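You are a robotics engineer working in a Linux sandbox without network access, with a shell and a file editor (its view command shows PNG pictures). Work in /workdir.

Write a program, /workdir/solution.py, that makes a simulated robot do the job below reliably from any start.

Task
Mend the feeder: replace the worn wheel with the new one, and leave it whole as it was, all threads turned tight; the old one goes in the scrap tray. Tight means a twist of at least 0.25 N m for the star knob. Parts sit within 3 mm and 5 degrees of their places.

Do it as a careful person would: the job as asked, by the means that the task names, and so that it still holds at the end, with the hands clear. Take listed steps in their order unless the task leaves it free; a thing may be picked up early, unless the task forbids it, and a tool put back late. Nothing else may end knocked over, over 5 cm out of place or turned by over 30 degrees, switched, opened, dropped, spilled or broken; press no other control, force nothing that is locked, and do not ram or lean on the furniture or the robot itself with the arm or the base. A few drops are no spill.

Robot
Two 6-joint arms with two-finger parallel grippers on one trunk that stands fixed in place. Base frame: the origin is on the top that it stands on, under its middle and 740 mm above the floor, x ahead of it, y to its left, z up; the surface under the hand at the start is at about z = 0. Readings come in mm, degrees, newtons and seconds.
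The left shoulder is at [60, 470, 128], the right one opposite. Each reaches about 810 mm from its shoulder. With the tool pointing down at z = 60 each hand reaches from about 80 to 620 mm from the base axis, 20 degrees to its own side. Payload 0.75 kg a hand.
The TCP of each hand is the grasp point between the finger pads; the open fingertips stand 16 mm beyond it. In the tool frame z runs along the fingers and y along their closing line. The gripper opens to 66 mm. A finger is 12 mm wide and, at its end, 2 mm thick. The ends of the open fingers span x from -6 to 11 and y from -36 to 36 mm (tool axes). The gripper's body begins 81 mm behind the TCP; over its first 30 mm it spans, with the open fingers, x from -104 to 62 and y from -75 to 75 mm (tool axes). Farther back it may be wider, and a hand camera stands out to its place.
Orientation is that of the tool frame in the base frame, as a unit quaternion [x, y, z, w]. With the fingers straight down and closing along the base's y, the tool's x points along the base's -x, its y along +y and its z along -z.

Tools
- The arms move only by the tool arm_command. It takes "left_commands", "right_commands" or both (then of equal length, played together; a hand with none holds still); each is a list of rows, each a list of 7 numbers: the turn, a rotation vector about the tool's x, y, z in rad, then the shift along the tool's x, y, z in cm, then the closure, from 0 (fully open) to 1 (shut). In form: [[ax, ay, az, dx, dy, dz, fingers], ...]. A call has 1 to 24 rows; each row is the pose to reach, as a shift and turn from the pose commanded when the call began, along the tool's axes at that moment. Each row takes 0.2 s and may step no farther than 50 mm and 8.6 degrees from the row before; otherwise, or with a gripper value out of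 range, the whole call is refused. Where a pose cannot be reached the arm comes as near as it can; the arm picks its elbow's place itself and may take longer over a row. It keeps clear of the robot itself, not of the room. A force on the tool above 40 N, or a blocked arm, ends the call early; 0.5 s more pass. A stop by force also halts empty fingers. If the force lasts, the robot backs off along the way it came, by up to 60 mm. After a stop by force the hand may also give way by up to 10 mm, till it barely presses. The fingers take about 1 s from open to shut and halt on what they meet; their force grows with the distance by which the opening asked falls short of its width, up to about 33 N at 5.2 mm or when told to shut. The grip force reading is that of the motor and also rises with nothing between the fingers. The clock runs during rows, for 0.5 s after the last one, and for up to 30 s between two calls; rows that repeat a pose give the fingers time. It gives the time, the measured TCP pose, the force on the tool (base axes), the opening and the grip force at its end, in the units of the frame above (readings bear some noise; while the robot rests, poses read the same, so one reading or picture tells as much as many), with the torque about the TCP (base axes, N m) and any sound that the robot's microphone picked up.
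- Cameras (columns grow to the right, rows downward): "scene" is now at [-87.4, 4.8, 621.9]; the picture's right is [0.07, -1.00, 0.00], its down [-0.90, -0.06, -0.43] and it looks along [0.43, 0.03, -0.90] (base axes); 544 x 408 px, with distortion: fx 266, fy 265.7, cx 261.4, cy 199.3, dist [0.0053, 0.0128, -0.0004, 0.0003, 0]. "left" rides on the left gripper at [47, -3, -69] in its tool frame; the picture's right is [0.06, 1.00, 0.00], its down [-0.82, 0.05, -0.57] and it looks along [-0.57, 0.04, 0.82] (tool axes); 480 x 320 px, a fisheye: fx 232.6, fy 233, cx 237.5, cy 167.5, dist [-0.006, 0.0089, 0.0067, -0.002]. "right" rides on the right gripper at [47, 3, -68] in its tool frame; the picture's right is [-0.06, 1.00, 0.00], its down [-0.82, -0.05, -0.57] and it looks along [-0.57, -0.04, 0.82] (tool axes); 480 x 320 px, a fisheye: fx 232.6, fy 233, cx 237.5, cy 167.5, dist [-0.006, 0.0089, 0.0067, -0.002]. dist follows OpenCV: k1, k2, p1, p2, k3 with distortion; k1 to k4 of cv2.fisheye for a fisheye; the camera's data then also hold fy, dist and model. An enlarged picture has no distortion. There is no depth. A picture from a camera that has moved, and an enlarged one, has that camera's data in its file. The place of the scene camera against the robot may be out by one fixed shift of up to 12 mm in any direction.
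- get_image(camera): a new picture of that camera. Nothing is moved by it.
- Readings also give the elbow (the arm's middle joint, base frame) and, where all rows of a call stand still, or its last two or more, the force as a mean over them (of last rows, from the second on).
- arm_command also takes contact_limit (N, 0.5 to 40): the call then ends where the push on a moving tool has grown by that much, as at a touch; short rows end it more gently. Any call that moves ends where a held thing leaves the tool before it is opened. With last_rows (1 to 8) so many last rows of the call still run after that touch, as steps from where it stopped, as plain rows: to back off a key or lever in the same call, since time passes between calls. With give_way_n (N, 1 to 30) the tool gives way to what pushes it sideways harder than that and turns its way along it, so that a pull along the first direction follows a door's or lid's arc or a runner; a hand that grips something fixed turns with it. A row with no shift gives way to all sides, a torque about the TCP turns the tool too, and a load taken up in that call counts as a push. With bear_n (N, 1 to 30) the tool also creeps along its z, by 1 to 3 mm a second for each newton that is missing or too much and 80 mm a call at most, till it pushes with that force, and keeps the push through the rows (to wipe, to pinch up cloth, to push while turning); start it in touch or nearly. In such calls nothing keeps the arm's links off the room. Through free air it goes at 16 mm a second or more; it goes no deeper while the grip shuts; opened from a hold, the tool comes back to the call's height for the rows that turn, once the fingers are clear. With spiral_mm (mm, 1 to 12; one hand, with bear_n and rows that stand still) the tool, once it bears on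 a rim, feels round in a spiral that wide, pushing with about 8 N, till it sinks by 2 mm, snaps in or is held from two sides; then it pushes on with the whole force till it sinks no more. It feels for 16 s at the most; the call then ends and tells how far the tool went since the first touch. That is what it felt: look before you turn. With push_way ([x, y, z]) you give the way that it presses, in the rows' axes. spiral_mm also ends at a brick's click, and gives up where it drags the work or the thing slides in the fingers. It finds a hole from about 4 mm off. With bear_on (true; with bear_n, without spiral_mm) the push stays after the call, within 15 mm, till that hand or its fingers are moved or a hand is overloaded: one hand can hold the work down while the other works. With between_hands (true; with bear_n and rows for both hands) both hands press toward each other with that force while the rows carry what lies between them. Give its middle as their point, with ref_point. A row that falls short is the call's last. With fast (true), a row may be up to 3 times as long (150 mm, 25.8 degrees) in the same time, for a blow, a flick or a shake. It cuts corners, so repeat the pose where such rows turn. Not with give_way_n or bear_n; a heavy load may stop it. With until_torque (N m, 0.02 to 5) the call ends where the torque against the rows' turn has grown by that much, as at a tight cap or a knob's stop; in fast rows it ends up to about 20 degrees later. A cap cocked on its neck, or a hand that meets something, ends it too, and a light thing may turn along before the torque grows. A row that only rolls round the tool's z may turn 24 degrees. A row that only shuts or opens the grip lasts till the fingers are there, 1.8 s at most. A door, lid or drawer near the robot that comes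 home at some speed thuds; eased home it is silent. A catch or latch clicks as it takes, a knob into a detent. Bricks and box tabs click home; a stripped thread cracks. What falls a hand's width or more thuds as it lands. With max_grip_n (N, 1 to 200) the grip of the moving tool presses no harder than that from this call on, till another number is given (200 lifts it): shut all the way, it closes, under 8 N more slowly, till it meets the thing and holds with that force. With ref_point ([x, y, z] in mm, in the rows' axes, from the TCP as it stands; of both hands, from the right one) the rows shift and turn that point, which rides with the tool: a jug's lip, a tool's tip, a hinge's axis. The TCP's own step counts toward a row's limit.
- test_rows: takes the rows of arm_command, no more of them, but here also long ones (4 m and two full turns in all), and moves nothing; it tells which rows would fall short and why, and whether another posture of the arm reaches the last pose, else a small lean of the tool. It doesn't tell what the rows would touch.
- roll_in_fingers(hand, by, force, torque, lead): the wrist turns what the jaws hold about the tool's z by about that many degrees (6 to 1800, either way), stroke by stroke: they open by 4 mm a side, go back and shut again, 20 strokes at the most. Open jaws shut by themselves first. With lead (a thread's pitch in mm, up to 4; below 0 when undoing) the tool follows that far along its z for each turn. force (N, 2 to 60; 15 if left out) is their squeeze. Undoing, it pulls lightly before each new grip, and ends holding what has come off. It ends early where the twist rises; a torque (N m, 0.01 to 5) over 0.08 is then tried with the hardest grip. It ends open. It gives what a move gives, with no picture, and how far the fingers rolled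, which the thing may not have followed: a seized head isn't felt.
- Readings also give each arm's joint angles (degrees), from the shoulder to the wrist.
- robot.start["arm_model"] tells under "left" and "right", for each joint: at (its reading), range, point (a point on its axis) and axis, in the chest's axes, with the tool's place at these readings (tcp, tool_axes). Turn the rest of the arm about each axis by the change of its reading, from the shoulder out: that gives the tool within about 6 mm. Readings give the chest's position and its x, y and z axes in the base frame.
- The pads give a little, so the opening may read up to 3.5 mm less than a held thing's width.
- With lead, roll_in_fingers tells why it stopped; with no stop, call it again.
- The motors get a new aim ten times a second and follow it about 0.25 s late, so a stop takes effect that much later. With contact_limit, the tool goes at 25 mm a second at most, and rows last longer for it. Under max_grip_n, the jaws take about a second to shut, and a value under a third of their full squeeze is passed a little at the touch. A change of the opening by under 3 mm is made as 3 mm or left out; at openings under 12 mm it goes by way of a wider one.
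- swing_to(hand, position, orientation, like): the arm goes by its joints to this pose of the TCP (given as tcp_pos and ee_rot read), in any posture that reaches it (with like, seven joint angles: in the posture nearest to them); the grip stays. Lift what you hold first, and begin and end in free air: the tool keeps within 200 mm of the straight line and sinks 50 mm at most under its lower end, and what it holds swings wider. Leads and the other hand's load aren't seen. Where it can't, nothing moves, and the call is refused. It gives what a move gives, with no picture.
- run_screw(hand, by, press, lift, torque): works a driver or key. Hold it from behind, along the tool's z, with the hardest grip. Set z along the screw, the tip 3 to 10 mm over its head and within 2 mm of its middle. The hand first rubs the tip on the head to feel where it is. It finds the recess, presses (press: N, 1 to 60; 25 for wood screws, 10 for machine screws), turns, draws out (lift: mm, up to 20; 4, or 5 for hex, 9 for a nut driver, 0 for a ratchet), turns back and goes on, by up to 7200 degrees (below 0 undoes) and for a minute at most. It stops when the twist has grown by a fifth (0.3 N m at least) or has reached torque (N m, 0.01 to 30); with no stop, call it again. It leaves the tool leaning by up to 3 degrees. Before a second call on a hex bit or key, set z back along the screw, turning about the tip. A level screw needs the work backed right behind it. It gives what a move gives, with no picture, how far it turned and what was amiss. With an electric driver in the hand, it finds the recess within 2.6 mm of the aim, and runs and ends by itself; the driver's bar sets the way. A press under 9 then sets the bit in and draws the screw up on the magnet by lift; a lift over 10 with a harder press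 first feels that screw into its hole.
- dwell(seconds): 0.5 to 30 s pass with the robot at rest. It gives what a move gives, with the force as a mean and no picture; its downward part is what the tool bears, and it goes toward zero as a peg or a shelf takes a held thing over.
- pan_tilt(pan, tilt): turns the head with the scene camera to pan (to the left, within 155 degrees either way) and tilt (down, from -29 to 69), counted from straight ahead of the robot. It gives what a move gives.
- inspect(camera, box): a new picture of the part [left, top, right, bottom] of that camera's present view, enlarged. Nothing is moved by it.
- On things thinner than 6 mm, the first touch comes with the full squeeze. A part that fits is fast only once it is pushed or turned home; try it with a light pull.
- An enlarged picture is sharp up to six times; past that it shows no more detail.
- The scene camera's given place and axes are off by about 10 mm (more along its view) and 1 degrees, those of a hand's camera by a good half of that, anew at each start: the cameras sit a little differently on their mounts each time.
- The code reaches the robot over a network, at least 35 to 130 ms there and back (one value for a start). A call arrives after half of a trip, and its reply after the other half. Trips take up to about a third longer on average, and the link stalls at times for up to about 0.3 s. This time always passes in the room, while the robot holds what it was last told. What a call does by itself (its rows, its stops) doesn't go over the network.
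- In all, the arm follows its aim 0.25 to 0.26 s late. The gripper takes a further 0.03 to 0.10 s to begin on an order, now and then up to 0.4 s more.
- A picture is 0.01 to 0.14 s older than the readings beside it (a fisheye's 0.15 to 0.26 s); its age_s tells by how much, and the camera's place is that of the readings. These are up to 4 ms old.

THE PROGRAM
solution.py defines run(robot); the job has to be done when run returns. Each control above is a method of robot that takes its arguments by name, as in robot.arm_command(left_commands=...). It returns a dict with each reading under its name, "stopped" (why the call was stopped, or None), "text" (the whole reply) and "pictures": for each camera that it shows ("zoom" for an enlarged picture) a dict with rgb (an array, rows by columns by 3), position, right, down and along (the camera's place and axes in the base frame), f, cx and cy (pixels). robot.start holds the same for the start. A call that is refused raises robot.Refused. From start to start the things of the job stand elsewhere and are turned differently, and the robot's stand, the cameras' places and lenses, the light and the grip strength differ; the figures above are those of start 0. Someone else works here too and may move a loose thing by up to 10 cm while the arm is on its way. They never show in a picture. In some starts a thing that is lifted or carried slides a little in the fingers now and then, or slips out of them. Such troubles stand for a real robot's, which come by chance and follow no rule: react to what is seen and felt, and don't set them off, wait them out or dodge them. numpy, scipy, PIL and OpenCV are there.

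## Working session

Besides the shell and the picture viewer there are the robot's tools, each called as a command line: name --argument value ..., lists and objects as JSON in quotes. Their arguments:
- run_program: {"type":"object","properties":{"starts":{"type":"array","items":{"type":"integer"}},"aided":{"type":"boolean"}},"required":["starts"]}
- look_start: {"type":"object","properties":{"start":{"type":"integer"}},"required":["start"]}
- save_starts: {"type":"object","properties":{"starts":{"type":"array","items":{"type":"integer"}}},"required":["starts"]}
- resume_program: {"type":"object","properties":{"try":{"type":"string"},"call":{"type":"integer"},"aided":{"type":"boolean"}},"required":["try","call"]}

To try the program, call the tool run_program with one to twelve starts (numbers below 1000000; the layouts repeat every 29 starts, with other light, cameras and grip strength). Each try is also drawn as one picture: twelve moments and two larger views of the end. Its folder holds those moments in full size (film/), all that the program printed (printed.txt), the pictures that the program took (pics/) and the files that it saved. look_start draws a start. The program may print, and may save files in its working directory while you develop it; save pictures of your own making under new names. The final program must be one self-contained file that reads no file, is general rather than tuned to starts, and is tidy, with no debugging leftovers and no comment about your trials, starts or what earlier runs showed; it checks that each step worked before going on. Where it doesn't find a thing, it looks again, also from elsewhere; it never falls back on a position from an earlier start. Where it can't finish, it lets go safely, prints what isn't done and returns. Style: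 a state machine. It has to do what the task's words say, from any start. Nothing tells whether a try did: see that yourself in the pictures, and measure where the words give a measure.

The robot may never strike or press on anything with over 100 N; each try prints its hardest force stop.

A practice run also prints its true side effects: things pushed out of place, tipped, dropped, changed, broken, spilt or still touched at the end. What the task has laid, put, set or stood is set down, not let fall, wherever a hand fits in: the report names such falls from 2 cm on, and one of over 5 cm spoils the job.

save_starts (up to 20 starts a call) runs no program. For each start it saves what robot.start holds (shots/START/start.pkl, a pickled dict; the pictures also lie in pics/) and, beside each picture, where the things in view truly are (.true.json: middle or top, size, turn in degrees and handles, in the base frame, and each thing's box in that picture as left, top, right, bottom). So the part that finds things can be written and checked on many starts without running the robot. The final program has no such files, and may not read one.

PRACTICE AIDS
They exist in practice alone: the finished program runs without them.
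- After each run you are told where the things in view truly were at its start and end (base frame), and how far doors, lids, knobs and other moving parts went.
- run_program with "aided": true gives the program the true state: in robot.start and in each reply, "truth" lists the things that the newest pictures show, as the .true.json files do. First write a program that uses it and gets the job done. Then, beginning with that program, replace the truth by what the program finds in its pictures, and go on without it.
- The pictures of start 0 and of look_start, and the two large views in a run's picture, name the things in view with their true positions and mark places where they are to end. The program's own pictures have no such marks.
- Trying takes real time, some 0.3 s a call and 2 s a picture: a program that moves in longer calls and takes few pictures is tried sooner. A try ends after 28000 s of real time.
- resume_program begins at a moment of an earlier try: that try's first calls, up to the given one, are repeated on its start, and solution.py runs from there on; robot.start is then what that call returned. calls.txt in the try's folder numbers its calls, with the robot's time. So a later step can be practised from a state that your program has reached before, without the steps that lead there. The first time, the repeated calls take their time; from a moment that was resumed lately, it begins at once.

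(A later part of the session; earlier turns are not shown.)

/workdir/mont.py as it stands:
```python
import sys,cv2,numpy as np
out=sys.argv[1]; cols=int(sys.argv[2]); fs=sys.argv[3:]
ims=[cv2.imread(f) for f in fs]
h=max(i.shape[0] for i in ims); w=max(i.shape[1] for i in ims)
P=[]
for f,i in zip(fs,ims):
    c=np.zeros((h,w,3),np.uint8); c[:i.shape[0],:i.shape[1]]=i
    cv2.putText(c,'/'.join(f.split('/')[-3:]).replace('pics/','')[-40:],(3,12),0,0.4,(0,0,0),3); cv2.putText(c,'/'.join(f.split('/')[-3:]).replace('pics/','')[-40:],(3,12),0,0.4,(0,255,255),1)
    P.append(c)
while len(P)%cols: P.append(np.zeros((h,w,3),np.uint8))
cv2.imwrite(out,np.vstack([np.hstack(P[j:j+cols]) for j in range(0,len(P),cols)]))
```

View /tmp/a.png

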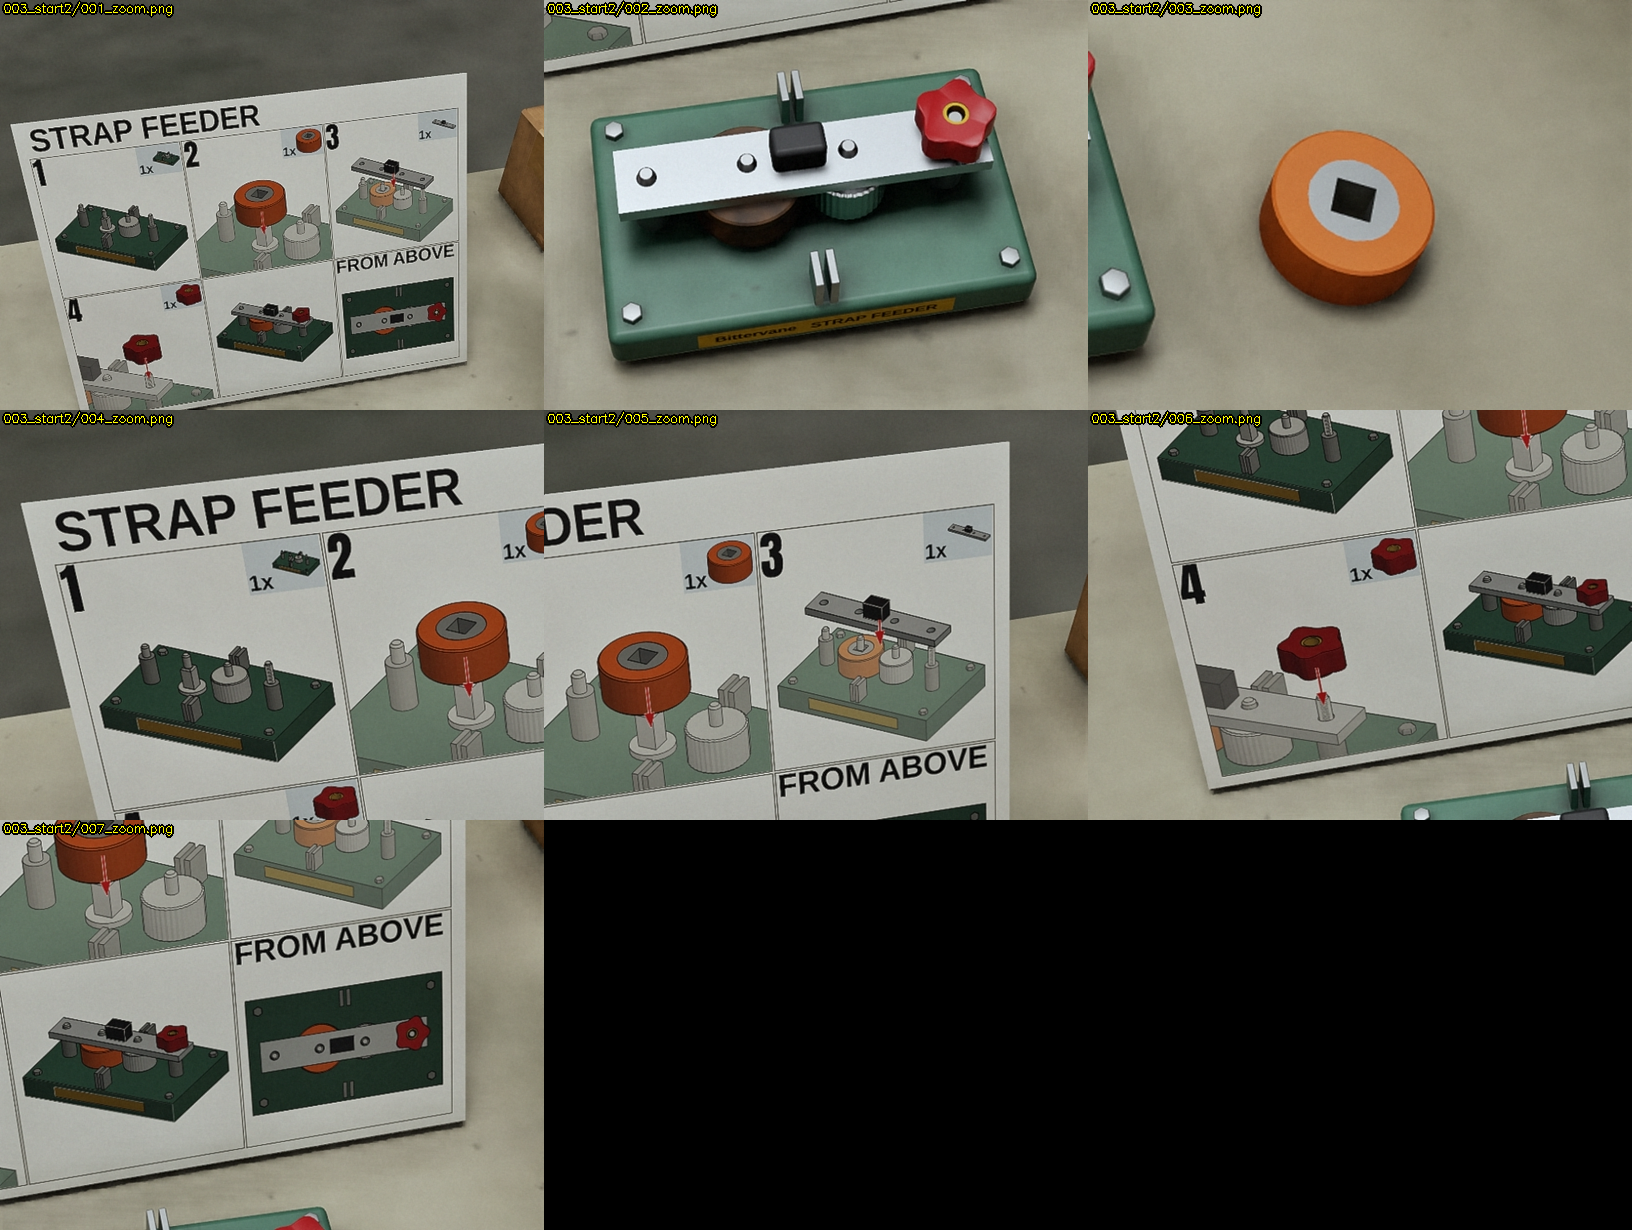

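View /workdir/runs/003_start2/film.png

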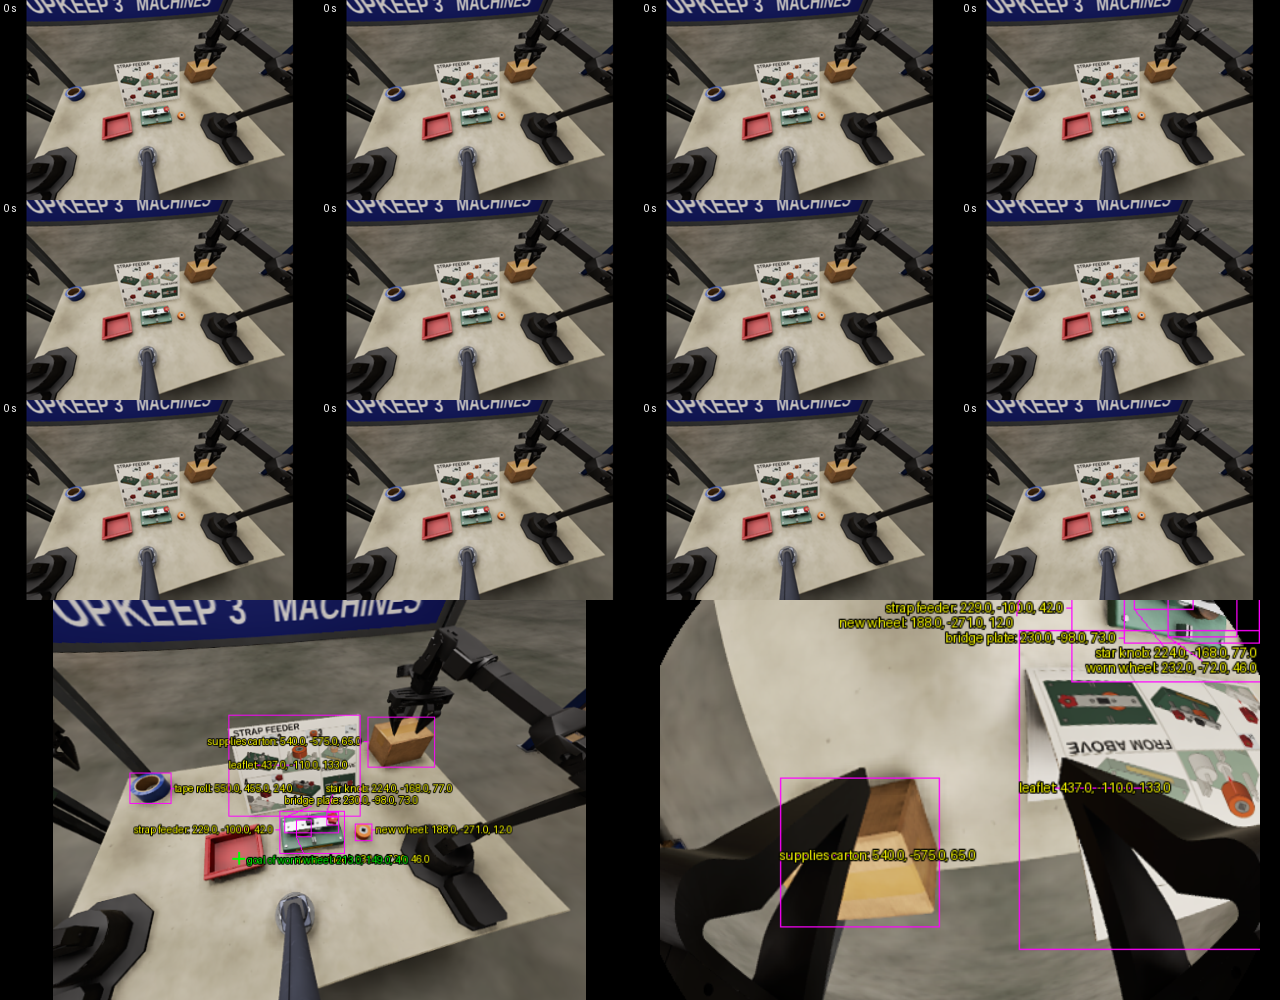

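```bash
cd /workdir; cat > solution.py <<'EOF'
import numpy as np, cv2, time, os
from scipy.spatial.transform import Rotation as Rot
np.set_printoptions(precision=2, suppress=True)
def down(yaw):
    a=np.radians(yaw); x=np.array([np.cos(a),np.sin(a),0]); z=np.array([0,0,-1.]); return np.column_stack([x,np.cross(z,x),z])
def run(robot):
    print(os.getcwd(), [m for m in dir(robot) if not m.startswith('_')])
    h='right'
    def show(r,p,R):
        pm=np.array(r[h+'_tcp_pos']); Rm=Rot.from_quat(r[h+'_ee_rot']).as_matrix()
        print('t',r['time'],'cmd',p,'err',pm-p,'rot',np.degrees(Rot.from_matrix(Rm@R.T).as_rotvec()),'F',r[h+'_force'],r[h+'_torque'],r['stopped'],list(r.get('pictures',{}).keys()), r[h+'_joint angles'])
    t=time.time()
    r=robot.swing_to(hand='left',position=[250,400,250],orientation=list(Rot.from_matrix(down(180)).as_quat()))
    print(r['text'],time.time()-t)
    p=np.array([180,-50,170.]); R=down(-97)
    t=time.time()
    r=robot.swing_to(hand=h,position=list(p),orientation=list(Rot.from_matrix(R).as_quat()))
    print(r['text'],time.time()-t); show(r,p,R)
    robot.get_image(camera=h)
    def mv(d,n=3):
        nonlocal p
        d=np.array(d,float)
        rows=[[0,0,0,*(R.T@d*(i+1)/n/10),0] for i in range(n)]
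        t=time.time()
        r=robot.arm_command(right_commands=rows); p=p+d
        show(r,p,R); print('   real',time.time()-t); return r
    r=mv([0,0,-30]); print(r['text'])
    for d in ([0,0,0],[1,0,0],[1,0,0],[1,0,0],[1,0,0],[2,0,0],[5,0,0],[-1,0,0],[-1,0,0],[-2,0,0],[-2,0,0],[-5,0,0],[0,1,0],[0,1,0],[0,2,0],[0,5,0],[0,-2,0],[0,-2,0],[0,-5,0],[0,0,2],[0,0,2],[0,0,5],[0,0,-2],[0,0,-2],[0,0,-5]):
        mv(d)
    robot.get_image(camera=h)
    r=robot.inspect(camera=h,box=[120,0,360,160]); print(r['text'],{k:(v if k!='rgb' else v.shape) for k,v in r['pictures']['zoom'].items()})
    r=robot.inspect(camera=h,box=[0,0,480,320]); print(r['text'],{k:(v if k!='rgb' else v.shape) for k,v in r['pictures']['zoom'].items()})
    r=robot.inspect(camera=h,box=[0,0,120,80]); print(r['text'],{k:(v if k!='rgb' else v.shape) for k,v in r['pictures']['zoom'].items()})
EOF
```

```text
(no output)
```

run_program --starts '[0]' --aided true

```text
start 0: the program ran to its end; ended at 34 s after 33 calls; force stops 0; side effects: none; picture: runs/004_start0/film.png
truly, at the start (base frame, mm): strap feeder middle [180.0, -6.0, 42.0], turned -97.0 degrees; new wheel middle [267.0, -178.0, 12.0], turned -40.0 degrees; bridge plate middle [181.0, -4.0, 73.0], turned -97.0 degrees; star knob middle [172.0, -74.0, 77.0], turned -97.0 degrees; worn wheel middle [184.0, 22.0, 46.0], turned -97.0 degrees; scrap tray top [174.0, 264.0, 4.0], turned -91.0 degrees; leaflet middle [478.0, 13.0, 133.0], turned -100.0 degrees; scrap tray middle [174.0, 264.0, 20.0], turned -91.0 degrees
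truly, at the end (base frame, mm): strap feeder middle [180.0, -6.0, 42.0], turned -97.0 degrees; new wheel middle [267.0, -178.0, 12.0], turned -40.0 degrees; bridge plate middle [181.0, -4.0, 73.0], turned -97.0 degrees; star knob middle [172.0, -74.0, 77.0], turned -97.0 degrees; worn wheel middle [184.0, 22.0, 46.0], turned -97.0 degrees; scrap tray top [174.0, 264.0, 4.0], turned -91.0 degrees; scrap tray middle [174.0, 264.0, 20.0], turned -91.0 degrees; leaflet middle [478.0, 13.0, 133.0], turned -100.0 degrees; tape roll middle [550.0, 555.0, 24.0], turned 0.0 degrees
7.8] rot [-1.2   0.32 -0.22] F [0.1, -2.1, -1.6] [0.14, 0.02, 0.12] None [] [74.1, 18.5, 0.0, 83.3, 0.0, 79.3, -8.8]
   real 0.8883326053619385
t 25.4 cmd [180. -45. 140.] err [ 0.5 -0.9 -9.1] rot [-1.2   0.32 -0.22] F [2.1, 6.1, 2.2] [-0.11, 0.04, 0.06] None [] [74.1, 18.5, 0.0, 83.5, 0.0, 79.2, -8.8]
   real 0.7052135467529297
t 26.5 cmd [180. -50. 140.] err [ -0.9  -0.3 -13. ] rot [-1.75  0.59 -0.22] F [3.1, 11.3, 0.3] [-0.12, 0.08, -0.03] None [] [74.1, 18.2, 0.0, 84.8, 0.0, 78.8, -8.8]
   real 0.707298994064331
t 27.7 cmd [180. -50. 142.] err [ -1.1  -1.6 -14.5] rot [-1.84  0.52 -0.22] F [0.1, 3.2, -1.4] [0.15, 0.02, -0.06] None [] [74.1, 18.1, 0.0, 85.0, 0.0, 78.9, -8.8]
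   real 0.7200343608856201
t 28.8 cmd [180. -50. 144.] err [ -1.2  -2.1 -16.2] rot [-2.07  0.61 -0.22] F [1.8, 5.8, -2.6] [0.11, -0.05, -0.03] None [] [74.1, 18.0, 0.0, 84.9, 0.0, 79.1, -8.8]
   real 0.6872658729553223
t 30.0 cmd [180. -50. 149.] err [ -1.6  -3.8 -18.1] rot [-2.47  0.72 -0.22] F [-1.3, 0.8, -4.6] [0.13, 0.0, -0.05] None [] [74.1, 17.9, 0.0, 84.6, 0.0, 80.0, -8.8]
   real 0.8778641223907471
t 31.2 cmd [180. -50. 147.] err [ -1.4  -3.2 -15.3] rot [-2.24  0.62 -0.22] F [1.4, 6.5, -1.8] [-0.11, 0.09, -0.05] None [] [74.1, 17.8, 0.0, 84.6, 0.0, 80.0, -8.8]
   real 0.6890525817871094
t 32.3 cmd [180. -50. 145.] err [ -1.2  -2.5 -13.2] rot [-2.    0.53 -0.22] F [2.3, 4.8, -0.8] [-0.07, 0.05, 0.01] None [] [74.1, 17.8, 0.0, 84.6, 0.0, 79.7, -8.8]
   real 0.673504114151001
t 33.5 cmd [180. -50. 140.] err [-0.6 -0.5 -9.6] rot [-1.27  0.4  -0.22] F [2.2, 6.4, 1.5] [-0.11, 0.05, -0.03] None [] [74.1, 17.7, 0.0, 84.9, 0.0, 78.8, -8.8]
   real 0.7031369209289551
1.46 times; it has an f, cx and cy of its own {'position': array([170.9, -96.7, 200.3]), 'right': array([-0.98,  0.18,  0.  ]), 'down': array([0.15, 0.82, 0.55]), 'along': array([ 0.1 ,  0.55, -0.83]), 'f': 338.8, 'cx': 233.6, 'cy': 413.3, 'age_s': 0.188, 'rgb': (480, 480, 3)}
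0.48 times; it has an f, cx and cy of its own {'position': array([170.9, -96.7, 200.3]), 'right': array([-0.98,  0.18,  0.  ]), 'down': array([0.15, 0.82, 0.55]), 'along': array([ 0.1 ,  0.55, -0.83]), 'f': 111.9, 'cx': 239.8, 'cy': 239.8, 'age_s': 0.181, 'rgb': (480, 480, 3)}
1.21 times; it has an f, cx and cy of its own {'position': array([170.9, -96.7, 200.3]), 'right': array([-0.98,  0.18,  0.  ]), 'down': array([0.15, 0.82, 0.55]), 'along': array([ 0.1 ,  0.55, -0.83]), 'f': 280.8, 'cx': 601.9, 'cy': 601.9, 'age_s': 0.174, 'rgb': (480, 480, 3)}
```

```bash
cd /workdir; grep -v real runs/004_start0/printed.txt | cut -c1-260; ls runs/004_start0/pics;  python3 mont.py /tmp/a.png 3 runs/004_start0/pics/00[1-9]*.png runs/004_start0/pics/0[1-9]*.png
```

```text
/workdir/runs/004_start0 ['Refused', 'start']
time: 1.7
left_tcp_pos: [250.6, 398.6, 247.7]
left_ee_rot: [0.001, 1.0, 0.001, -0.007]
left_force: [5.2, -2.8, 3.7]
left_torque: [0.0, 0.11, 0.08]
left_finger_gap: 65.9
left_finger_force: 0.2
left_joint angles: [20.4, -28.8, 0.0, 113.5, 0.2, 96.2, 20.2]
left_elbow: [-27.1, 501.9, 420.2]
right_tcp_pos: [335.9, -104.1, 235.6]
right_ee_rot: [-0.004, 1.0, -0.007, -0.005]
right_force: [-1.4, -2.5, -1.7]
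right_torque: [0.13, -0.01, 0.03]
right_finger_gap: 65.9
right_finger_force: 0.0
right_joint angles: [53.0, 21.7, 0.0, 58.6, 0.0, 100.8, 52.5]
right_elbow: [159.8, -337.0, 384.9]
chest position: [0.2, 0.2, 128.1]
chest axes: [[1.0, 0.0, 0.0], [0.0, 1.0, 0.0], [0.0, 0.0, 1.0]]
head pan, tilt: [3.8, 64.6] 1.1303339004516602
time: 3.2
left_tcp_pos: [250.1, 398.9, 247.3]
left_ee_rot: [0.001, 1.0, 0.002, -0.008]
left_force: [3.8, -3.0, 4.2]
left_torque: [0.01, 0.1, 0.06]
left_finger_gap: 65.9
left_finger_force: 0.0
left_joint angles: [20.3, -28.9, 0.0, 113.6, 0.2, 96.2, 20.2]
left_elbow: [-27.1, 502.2, 418.7]
right_tcp_pos: [181.6, -50.5, 156.3]
right_ee_rot: [-0.658, 0.753, -0.008, -0.013]
right_force: [3.9, 10.7, 1.9]
right_torque: [-0.11, -0.03, -0.12]
right_finger_gap: 65.9
right_finger_force: 0.1
right_joint angles: [73.8, 17.3, 0.0, 80.5, 0.1, 84.1, -8.5]
right_elbow: [101.1, -330.1, 397.0]
chest position: [0.2, 0.2, 128.1]
chest axes: [[1.0, 0.0, 0.0], [0.0, 1.0, 0.0], [0.0, 0.0, 1.0]]
head pan, tilt: [3.8, 64.6] 1.0176670551300049
t 3.2 cmd [180. -50. 170.] err [  1.6  -0.5 -13.7] rot [-1.67  0.51 -0.7 ] F [3.9, 10.7, 1.9] [-0.11, -0.03, -0.12] None [] [73.8, 17.3, 0.0, 80.5, 0.1, 84.1, -8.5]
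t 4.5 cmd [180. -50. 140.] err [ 1.1 -1.8 -6.8] rot [-0.95  0.38 -0.54] F [1.6, 4.5, 2.5] [-0.12, -0.02, -0.09] None [] [73.8, 17.3, 0.0, 85.0, 0.1, 78.7, -8.6]
time: 4.5
left_tcp_pos: [249.9, 398.8, 247.2]
left_ee_rot: [0.001, 1.0, 0.002, -0.008]
left_force: [3.2, -2.8, 3.0]
left_torque: [-0.02, 0.15, 0.06]
left_finger_gap: 65.9
left_finger_force: 0.1
left_joint angles: [20.3, -28.9, 0.0, 113.7, 0.2, 96.2, 20.2]
left_elbow: [-27.1, 502.2, 418.7]
right_tcp_pos: [181.1, -51.8, 133.2]
right_ee_rot: [-0.659, 0.752, -0.004, -0.008]
right_force: [1.6, 4.5, 2.5]
right_torque: [-0.12, -0.02, -0.09]
right_finger_gap: 65.9
right_finger_force: 0.1
right_joint angles: [73.8, 17.3, 0.0, 85.0, 0.1, 78.7, -8.6]
right_elbow: [101.1, -330.1, 397.0]
right joints allow a turn about the tool's z of: [180.0, -160.0]
chest position: [0.2, 0.2, 128.1]
chest axes: [[1.0, 0.0, 0.0], [0.0, 1.0, 0.0], [0.0, 0.0, 1.0]]
head pan, tilt: [3.8, 64.6]
t 5.6 cmd [180. -50. 140.] err [ 1.  -2.  -7.8] rot [-0.95  0.38 -0.54] F [0.9, 4.9, 2.7] [-0.15, -0.03, -0.07] None [] [73.8, 17.3, 0.0, 85.2, 0.1, 78.6, -8.6]
t 6.8 cmd [181. -50. 140.] err [ 0.  -2.1 -7.9] rot [-0.95  0.38 -0.54] F [0.4, 2.4, 1.3] [-0.09, 0.09, -0.15] None [] [73.8, 17.3, 0.0, 85.2, 0.0, 78.6, -8.6]
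t 7.9 cmd [182. -50. 140.] err [-1.  -2.1 -8. ] rot [-1.04  0.31 -0.38] F [-1.9, -1.6, 0.0] [0.0, 0.08, -0.13] None [] [73.8, 17.3, 0.0, 85.2, 0.0, 78.6, -8.8]
t 9.1 cmd [183. -50. 140.] err [-2.  -2.2 -8. ] rot [-1.04  0.31 -0.38] F [-1.6, -3.1, -0.4] [0.1, 0.0, -0.1] None [] [73.8, 17.3, 0.0, 85.2, 0.0, 78.6, -8.9]
t 10.3 cmd [184. -50. 140.] err [-2.9 -2.2 -8. ] rot [-1.04  0.31 -0.29] F [-1.4, -2.3, -0.5] [0.16, 0.03, -0.12] None [] [73.8, 17.3, 0.0, 85.2, 0.0, 78.6, -8.9]
t 11.4 cmd [186. -50. 140.] err [-4.  -2.7 -7.6] rot [-1.04  0.31 -0.13] F [-2.7, -7.1, -0.9] [0.15, 0.04, -0.12] None [] [73.7, 17.3, 0.0, 85.2, 0.0, 78.7, -9.2]
t 12.6 cmd [191. -50. 140.] err [-3.3 -2.3 -8.3] rot [-1.04  0.31 -0.13] F [-3.7, -9.5, -1.8] [0.12, 0.02, -0.12] None [] [73.0, 17.7, 0.0, 84.7, 0.0, 78.8, -10.0]
t 13.7 cmd [190. -50. 140.] err [-2.3 -2.5 -8. ] rot [-1.2   0.32 -0.13] F [-3.2, -9.0, -1.3] [0.13, 0.02, -0.1] None [] [73.0, 17.7, 0.0, 84.6, 0.0, 79.0, -10.0]
t 14.9 cmd [189. -50. 140.] err [-1.2 -2.4 -7.9] rot [-1.2   0.32 -0.13] F [0.2, -2.3, -0.6] [0.06, 0.03, -0.06] None [] [72.9, 17.7, 0.0, 84.5, 0.0, 79.0, -10.0]
t 16.1 cmd [187. -50. 140.] err [ 0.8 -2.1 -8. ] rot [-1.04  0.31 -0.13] F [1.3, 2.7, 0.9] [-0.13, 0.06, 0.08] None [] [73.0, 17.7, 0.0, 84.5, 0.0, 78.9, -10.0]
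t 17.2 cmd [185. -50. 140.] err [ 1.6 -1.5 -8.1] rot [-1.04  0.31 -0.13] F [2.2, 3.0, 0.3] [-0.06, 0.09, 0.14] None [] [73.2, 17.8, 0.0, 84.5, 0.0, 78.9, -9.8]
t 18.4 cmd [180. -50. 140.] err [  1.2  -1.1 -10.6] rot [-1.27  0.4  -0.13] F [3.2, 7.4, 1.3] [-0.08, 0.13, 0.11] None [] [73.9, 17.8, 0.0, 85.0, 0.0, 78.6, -9.0]
t 19.6 cmd [180. -49. 140.] err [  1.1  -2.2 -10.6] rot [-1.36  0.33 -0.13] F [0.3, -0.9, -0.7] [0.09, 0.02, 0.05] None [] [73.9, 17.8, 0.0, 85.1, 0.0, 78.6, -9.0]
t 20.7 cmd [180. -48. 140.] err [  0.9  -3.5 -10.6] rot [-1.36  0.33 -0.13] F [1.3, -1.5, -2.1] [0.12, 0.0, 0.11] None [] [73.9, 17.8, 0.0, 85.0, 0.0, 78.7, -9.0]
t 21.9 cmd [180. -46. 140.] err [ 1.3 -4.4 -9. ] rot [-1.2   0.32 -0.22] F [-2.5, -8.5, -2.3] [0.15, 0.04, 0.06] None [] [73.9, 17.8, 0.0, 84.7, 0.0, 78.8, -9.0]
t 23.0 cmd [180. -41. 140.] err [ 0.9 -4.8 -7.8] rot [-1.04  0.31 -0.22] F [-2.2, -9.9, -2.5] [0.14, 0.04, 0.12] None [] [74.1, 18.5, 0.0, 83.4, 0.0, 79.3, -8.8]
t 24.2 cmd [180. -43. 140.] err [ 0.8 -2.5 -7.8] rot [-1.2   0.32 -0.22] F [0.1, -2.1, -1.6] [0.14, 0.02, 0.12] None [] [74.1, 18.5, 0.0, 83.3, 0.0, 79.3, -8.8]
t 25.4 cmd [180. -45. 140.] err [ 0.5 -0.9 -9.1] rot [-1.2   0.32 -0.22] F [2.1, 6.1, 2.2] [-0.11, 0.04, 0.06] None [] [74.1, 18.5, 0.0, 83.5, 0.0, 79.2, -8.8]
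t 26.5 cmd [180. -50. 140.] err [ -0.9  -0.3 -13. ] rot [-1.75  0.59 -0.22] F [3.1, 11.3, 0.3] [-0.12, 0.08, -0.03] None [] [74.1, 18.2, 0.0, 84.8, 0.0, 78.8, -8.8]
t 27.7 cmd [180. -50. 142.] err [ -1.1  -1.6 -14.5] rot [-1.84  0.52 -0.22] F [0.1, 3.2, -1.4] [0.15, 0.02, -0.06] None [] [74.1, 18.1, 0.0, 85.0, 0.0, 78.9, -8.8]
t 28.8 cmd [180. -50. 144.] err [ -1.2  -2.1 -16.2] rot [-2.07  0.61 -0.22] F [1.8, 5.8, -2.6] [0.11, -0.05, -0.03] None [] [74.1, 18.0, 0.0, 84.9, 0.0, 79.1, -8.8]
t 30.0 cmd [180. -50. 149.] err [ -1.6  -3.8 -18.1] rot [-2.47  0.72 -0.22] F [-1.3, 0.8, -4.6] [0.13, 0.0, -0.05] None [] [74.1, 17.9, 0.0, 84.6, 0.0, 80.0, -8.8]
t 31.2 cmd [180. -50. 147.] err [ -1.4  -3.2 -15.3] rot [-2.24  0.62 -0.22] F [1.4, 6.5, -1.8] [-0.11, 0.09, -0.05] None [] [74.1, 17.8, 0.0, 84.6, 0.0, 80.0, -8.8]
t 32.3 cmd [180. -50. 145.] err [ -1.2  -2.5 -13.2] rot [-2.    0.53 -0.22] F [2.3, 4.8, -0.8] [-0.07, 0.05, 0.01] None [] [74.1, 17.8, 0.0, 84.6, 0.0, 79.7, -8.8]
t 33.5 cmd [180. -50. 140.] err [-0.6 -0.5 -9.6] rot [-1.27  0.4  -0.22] F [2.2, 6.4, 1.5] [-0.11, 0.05, -0.03] None [] [74.1, 17.7, 0.0, 84.9, 0.0, 78.8, -8.8]
1.46 times; it has an f, cx and cy of its own {'position': array([170.9, -96.7, 200.3]), 'right': array([-0.98,  0.18,  0.  ]), 'down': array([0.15, 0.82, 0.55]), 'along': array([ 0.1 ,  0.55, -0.83]), 'f': 338.8, 'cx': 233.6, 'cy': 413.3, 'age_s': 0.188, 'rgb
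0.48 times; it has an f, cx and cy of its own {'position': array([170.9, -96.7, 200.3]), 'right': array([-0.98,  0.18,  0.  ]), 'down': array([0.15, 0.82, 0.55]), 'along': array([ 0.1 ,  0.55, -0.83]), 'f': 111.9, 'cx': 239.8, 'cy': 239.8, 'age_s': 0.181, 'rgb
1.21 times; it has an f, cx and cy of its own {'position': array([170.9, -96.7, 200.3]), 'right': array([-0.98,  0.18,  0.  ]), 'down': array([0.15, 0.82, 0.55]), 'along': array([ 0.1 ,  0.55, -0.83]), 'f': 280.8, 'cx': 601.9, 'cy': 601.9, 'age_s': 0.174, 'rgb
000_left.json
000_left.png
000_right.json
000_right.png
000_scene.json
000_scene.png
003_right.json
003_right.png
035_right.json
035_right.png
036_zoom.json
036_zoom.png
037_zoom.json
037_zoom.png
038_zoom.json
038_zoom.png
```

View /tmp/a.png

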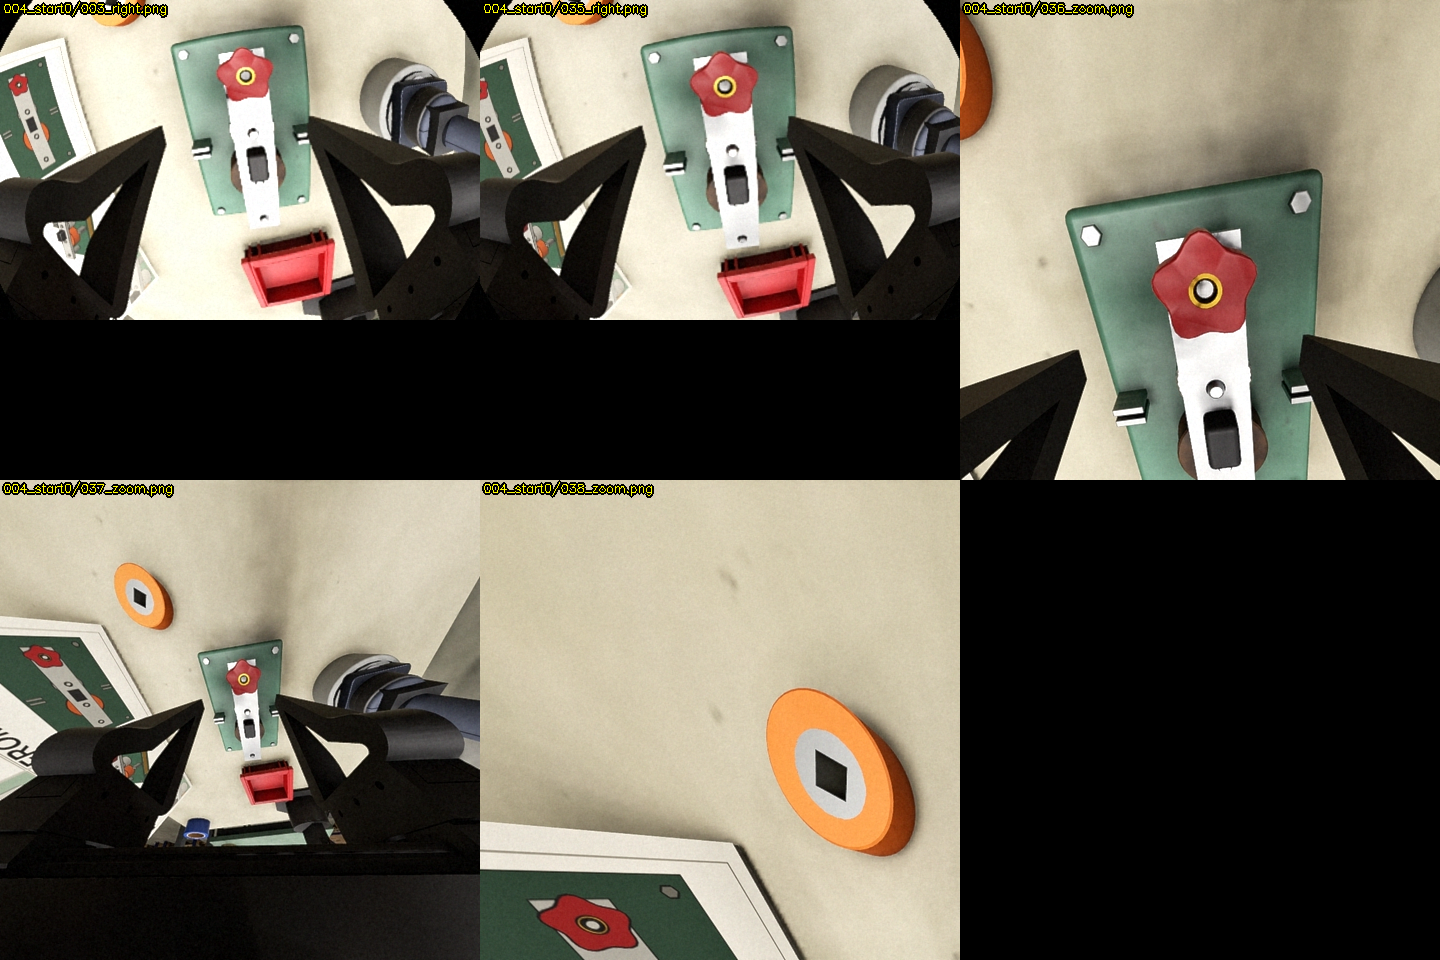

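```bash
cd /workdir; mkdir -p dev; cat > dev/base.py <<'EOF'
import numpy as np, cv2, time, pickle
from scipy.spatial.transform import Rotation as Rot
np.set_printoptions(precision=2, suppress=True, linewidth=200)
def down(yaw):
    a=np.radians(yaw); x=np.array([np.cos(a),np.sin(a),0]); z=np.array([0,0,-1.]); return np.column_stack([x,np.cross(z,x),z])
def Rv(v): return Rot.from_rotvec(v).as_matrix()
def rv(R): return Rot.from_matrix(R).as_rotvec()
def Rz(d): return Rv([0,0,np.radians(d)])
def axes(p): return np.column_stack([p['right'],p['down'],p['along']])
def undist(cam,uv):
    K=np.array([[cam['f'],0,cam['cx']],[0,cam['fy'],cam['cy']],[0,0,1.]]); uv=np.array(uv,float).reshape(-1,1,2)
    if cam['model']=='fisheye': return cv2.fisheye.undistortPoints(uv,K,np.array(cam['dist'],float)).reshape(-1,2)
    return cv2.undistortPoints(uv,K,np.array(cam['dist'],float)).reshape(-1,2)
def dist(cam,xy):
    xy=np.array(xy,float).reshape(-1,2); d=cam['dist']; r=np.maximum(np.hypot(*xy.T),1e-9)
    if cam['model']=='fisheye':
        t=np.arctan(r); s=t*(1+d[0]*t**2+d[1]*t**4+d[2]*t**6+d[3]*t**8)/r
    else: s=1+d[0]*r**2+d[1]*r**4
    return xy*s[:,None]*[cam['f'],cam['fy']]+[cam['cx'],cam['cy']]
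def box_for(cam,c,half):
    from scipy.optimize import least_squares
    H,W=cam['rgb'].shape[:2]
    def win(b):
        t=np.linspace(0,1,5)
        u=b[0]+(b[2]-b[0])*t; v=b[1]+(b[3]-b[1])*t
        P=undist(cam,[(x,y) for x in u for y in v]); lo,hi=P.min(0),P.max(0)
        return (lo+hi)/2,(hi-lo)/2
    p=dist(cam,[c])[0]; s=half*cam['f']*0.6
    b0=np.clip([p[0]-s,p[1]-s/2,p[0]+s,p[1]+s/2],[0,0,10,10],[W-10,H-10,W,H]).astype(float)
    def f(b):
        cc,hh=win(b); return [cc[0]-c[0],cc[1]-c[1],hh[0]-half,0.02*(hh[1]-half*0.5)]
    b=least_squares(f,b0,bounds=([0,0,10,10],[W-10,H-10,W,H])).x
    return [int(round(x)) for x in b]
EOF
cat dev/base.py > solution.py; cat >> solution.py <<'EOF'
def run(robot):
    h='right'
    robot.swing_to(hand='left',position=[250,400,250],orientation=list(Rot.from_matrix(down(180)).as_quat()))
    T={t['name']:t for t in robot.start['truth'] if 'centre' in t}
    fc=np.array(T['strap feeder']['centre'])*[1,1,0]; RF=Rz(T['strap feeder']['yaw'])
    cam=robot.start['pictures'][h]
    Rt=Rot.from_quat(robot.start[h+'_ee_rot']).as_matrix(); Rc=Rt.T@axes(cam); pc=Rt.T@(cam['position']-robot.start[h+'_tcp_pos'])
    def view(campos,target,yaw,pitch,zooms):
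        R=RF@down(yaw)@Rv([0,np.radians(pitch),0]); p=fc+RF@np.array(campos,float)-R@pc
        print('tcp',p)
        try: r=robot.swing_to(hand=h,position=list(p+[0,0,10]),orientation=list(Rot.from_matrix(R).as_quat()))
        except robot.Refused as e: print('refused',e); return
        robot.dwell(seconds=1.0)
        c=robot.get_image(camera=h)['pictures'][h]
        for tg,half in zooms:
            X=axes(c).T@(fc+RF@np.array(tg,float)-c['position'])
            b=box_for(c,X[:2]/X[2],half/X[2])
            r=robot.inspect(camera=h,box=b); print(b,r['text'])
    view([20,0,230],None,0,20,[([0,0,50],130),([55,0,50],70),([-55,0,50],70)])
    view([150,0,170],None,0,-10,[([0,0,50],110),([68,0,70],40)])
    view([0,-120,170],None,-90,-10,[([0,0,50],130),([55,0,50],70),([-55,0,50],70)])
    view([0,150,130],None,90,-25,[([0,0,50],130),([55,0,50],70),([-55,0,50],70)])
EOF
```

```text
(no output)
```

run_program --starts '[7]' --aided true

```text
start 7: the program ran to its end; ended at 19 s after 24 calls; force stops 0; side effects: none; picture: runs/005_start7/film.png
truly, at the start (base frame, mm): strap feeder middle [263.0, -103.0, 42.0], turned -107.0 degrees; new wheel middle [123.0, -124.0, 12.0], turned 118.0 degrees; bridge plate middle [264.0, -101.0, 73.0], turned -107.0 degrees; star knob middle [244.0, -168.0, 77.0], turned -107.0 degrees; worn wheel middle [271.0, -76.0, 46.0], turned -107.0 degrees; scrap tray top [136.0, 130.0, 4.0], turned -92.0 degrees; leaflet middle [478.0, -50.0, 133.0], turned -94.0 degrees; scrap tray middle [136.0, 130.0, 20.0], turned -92.0 degrees; supplies carton middle [540.0, -575.0, 65.0], turned -86.0 degrees
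truly, at the end (base frame, mm): strap feeder middle [263.0, -103.0, 42.0], turned -107.0 degrees; new wheel middle [123.0, -124.0, 12.0], turned 118.0 degrees; bridge plate middle [264.0, -101.0, 73.0], turned -107.0 degrees; star knob middle [244.0, -168.0, 77.0], turned -107.0 degrees; worn wheel middle [271.0, -76.0, 46.0], turned -107.0 degrees; scrap tray top [136.0, 130.0, 4.0], turned -92.0 degrees; leaflet middle [478.0, -50.0, 133.0], turned -94.0 degrees; scrap tray middle [136.0, 130.0, 20.0], turned -92.0 degrees; tape roll middle [550.0, 455.0, 24.0], turned 0.0 degrees
tcp [ 267.27 -102.52  148.7 ]
[103, 73, 377, 212] 1.44 times; it has an f, cx and cy of its own
[156, 35, 319, 109] 2.49 times; it has an f, cx and cy of its own
[167, 160, 322, 238] 2.88 times; it has an f, cx and cy of its own
tcp [ 240.29 -190.75  110.45]
[125, 129, 358, 246] 1.80 times; it has an f, cx and cy of its own
[172, 108, 307, 176] 3.37 times; it has an f, cx and cy of its own
tcp [203.94 -89.06 110.45]
[102, 92, 395, 236] 1.35 times; it has an f, cx and cy of its own
[105, 124, 274, 207] 2.55 times; it has an f, cx and cy of its own
[234, 121, 396, 202] 2.46 times; it has an f, cx and cy of its own
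tcp [ 337.95 -121.79   87.86]
[91, 92, 390, 242] 1.32 times; it has an f, cx and cy of its own
[221, 121, 390, 204] 2.42 times; it has an f, cx and cy of its own
[93, 130, 263, 213] 2.46 times; it has an f, cx and cy of its own
```

```bash
cd /workdir; ls runs/005_start7/pics/*.png | tr '\n' ' '; python3 mont.py /tmp/a.png 4 runs/005_start7/pics/*zoom.png
```

```text
runs/005_start7/pics/000_left.png runs/005_start7/pics/000_right.png runs/005_start7/pics/000_scene.png runs/005_start7/pics/005_right.png runs/005_start7/pics/006_zoom.png runs/005_start7/pics/007_zoom.png runs/005_start7/pics/008_zoom.png runs/005_start7/pics/011_right.png runs/005_start7/pics/012_zoom.png runs/005_start7/pics/013_zoom.png runs/005_start7/pics/017_right.png runs/005_start7/pics/018_zoom.png runs/005_start7/pics/019_zoom.png runs/005_start7/pics/020_zoom.png runs/005_start7/pics/024_right.png runs/005_start7/pics/025_zoom.png runs/005_start7/pics/026_zoom.png runs/005_start7/pics/027_zoom.png 
```

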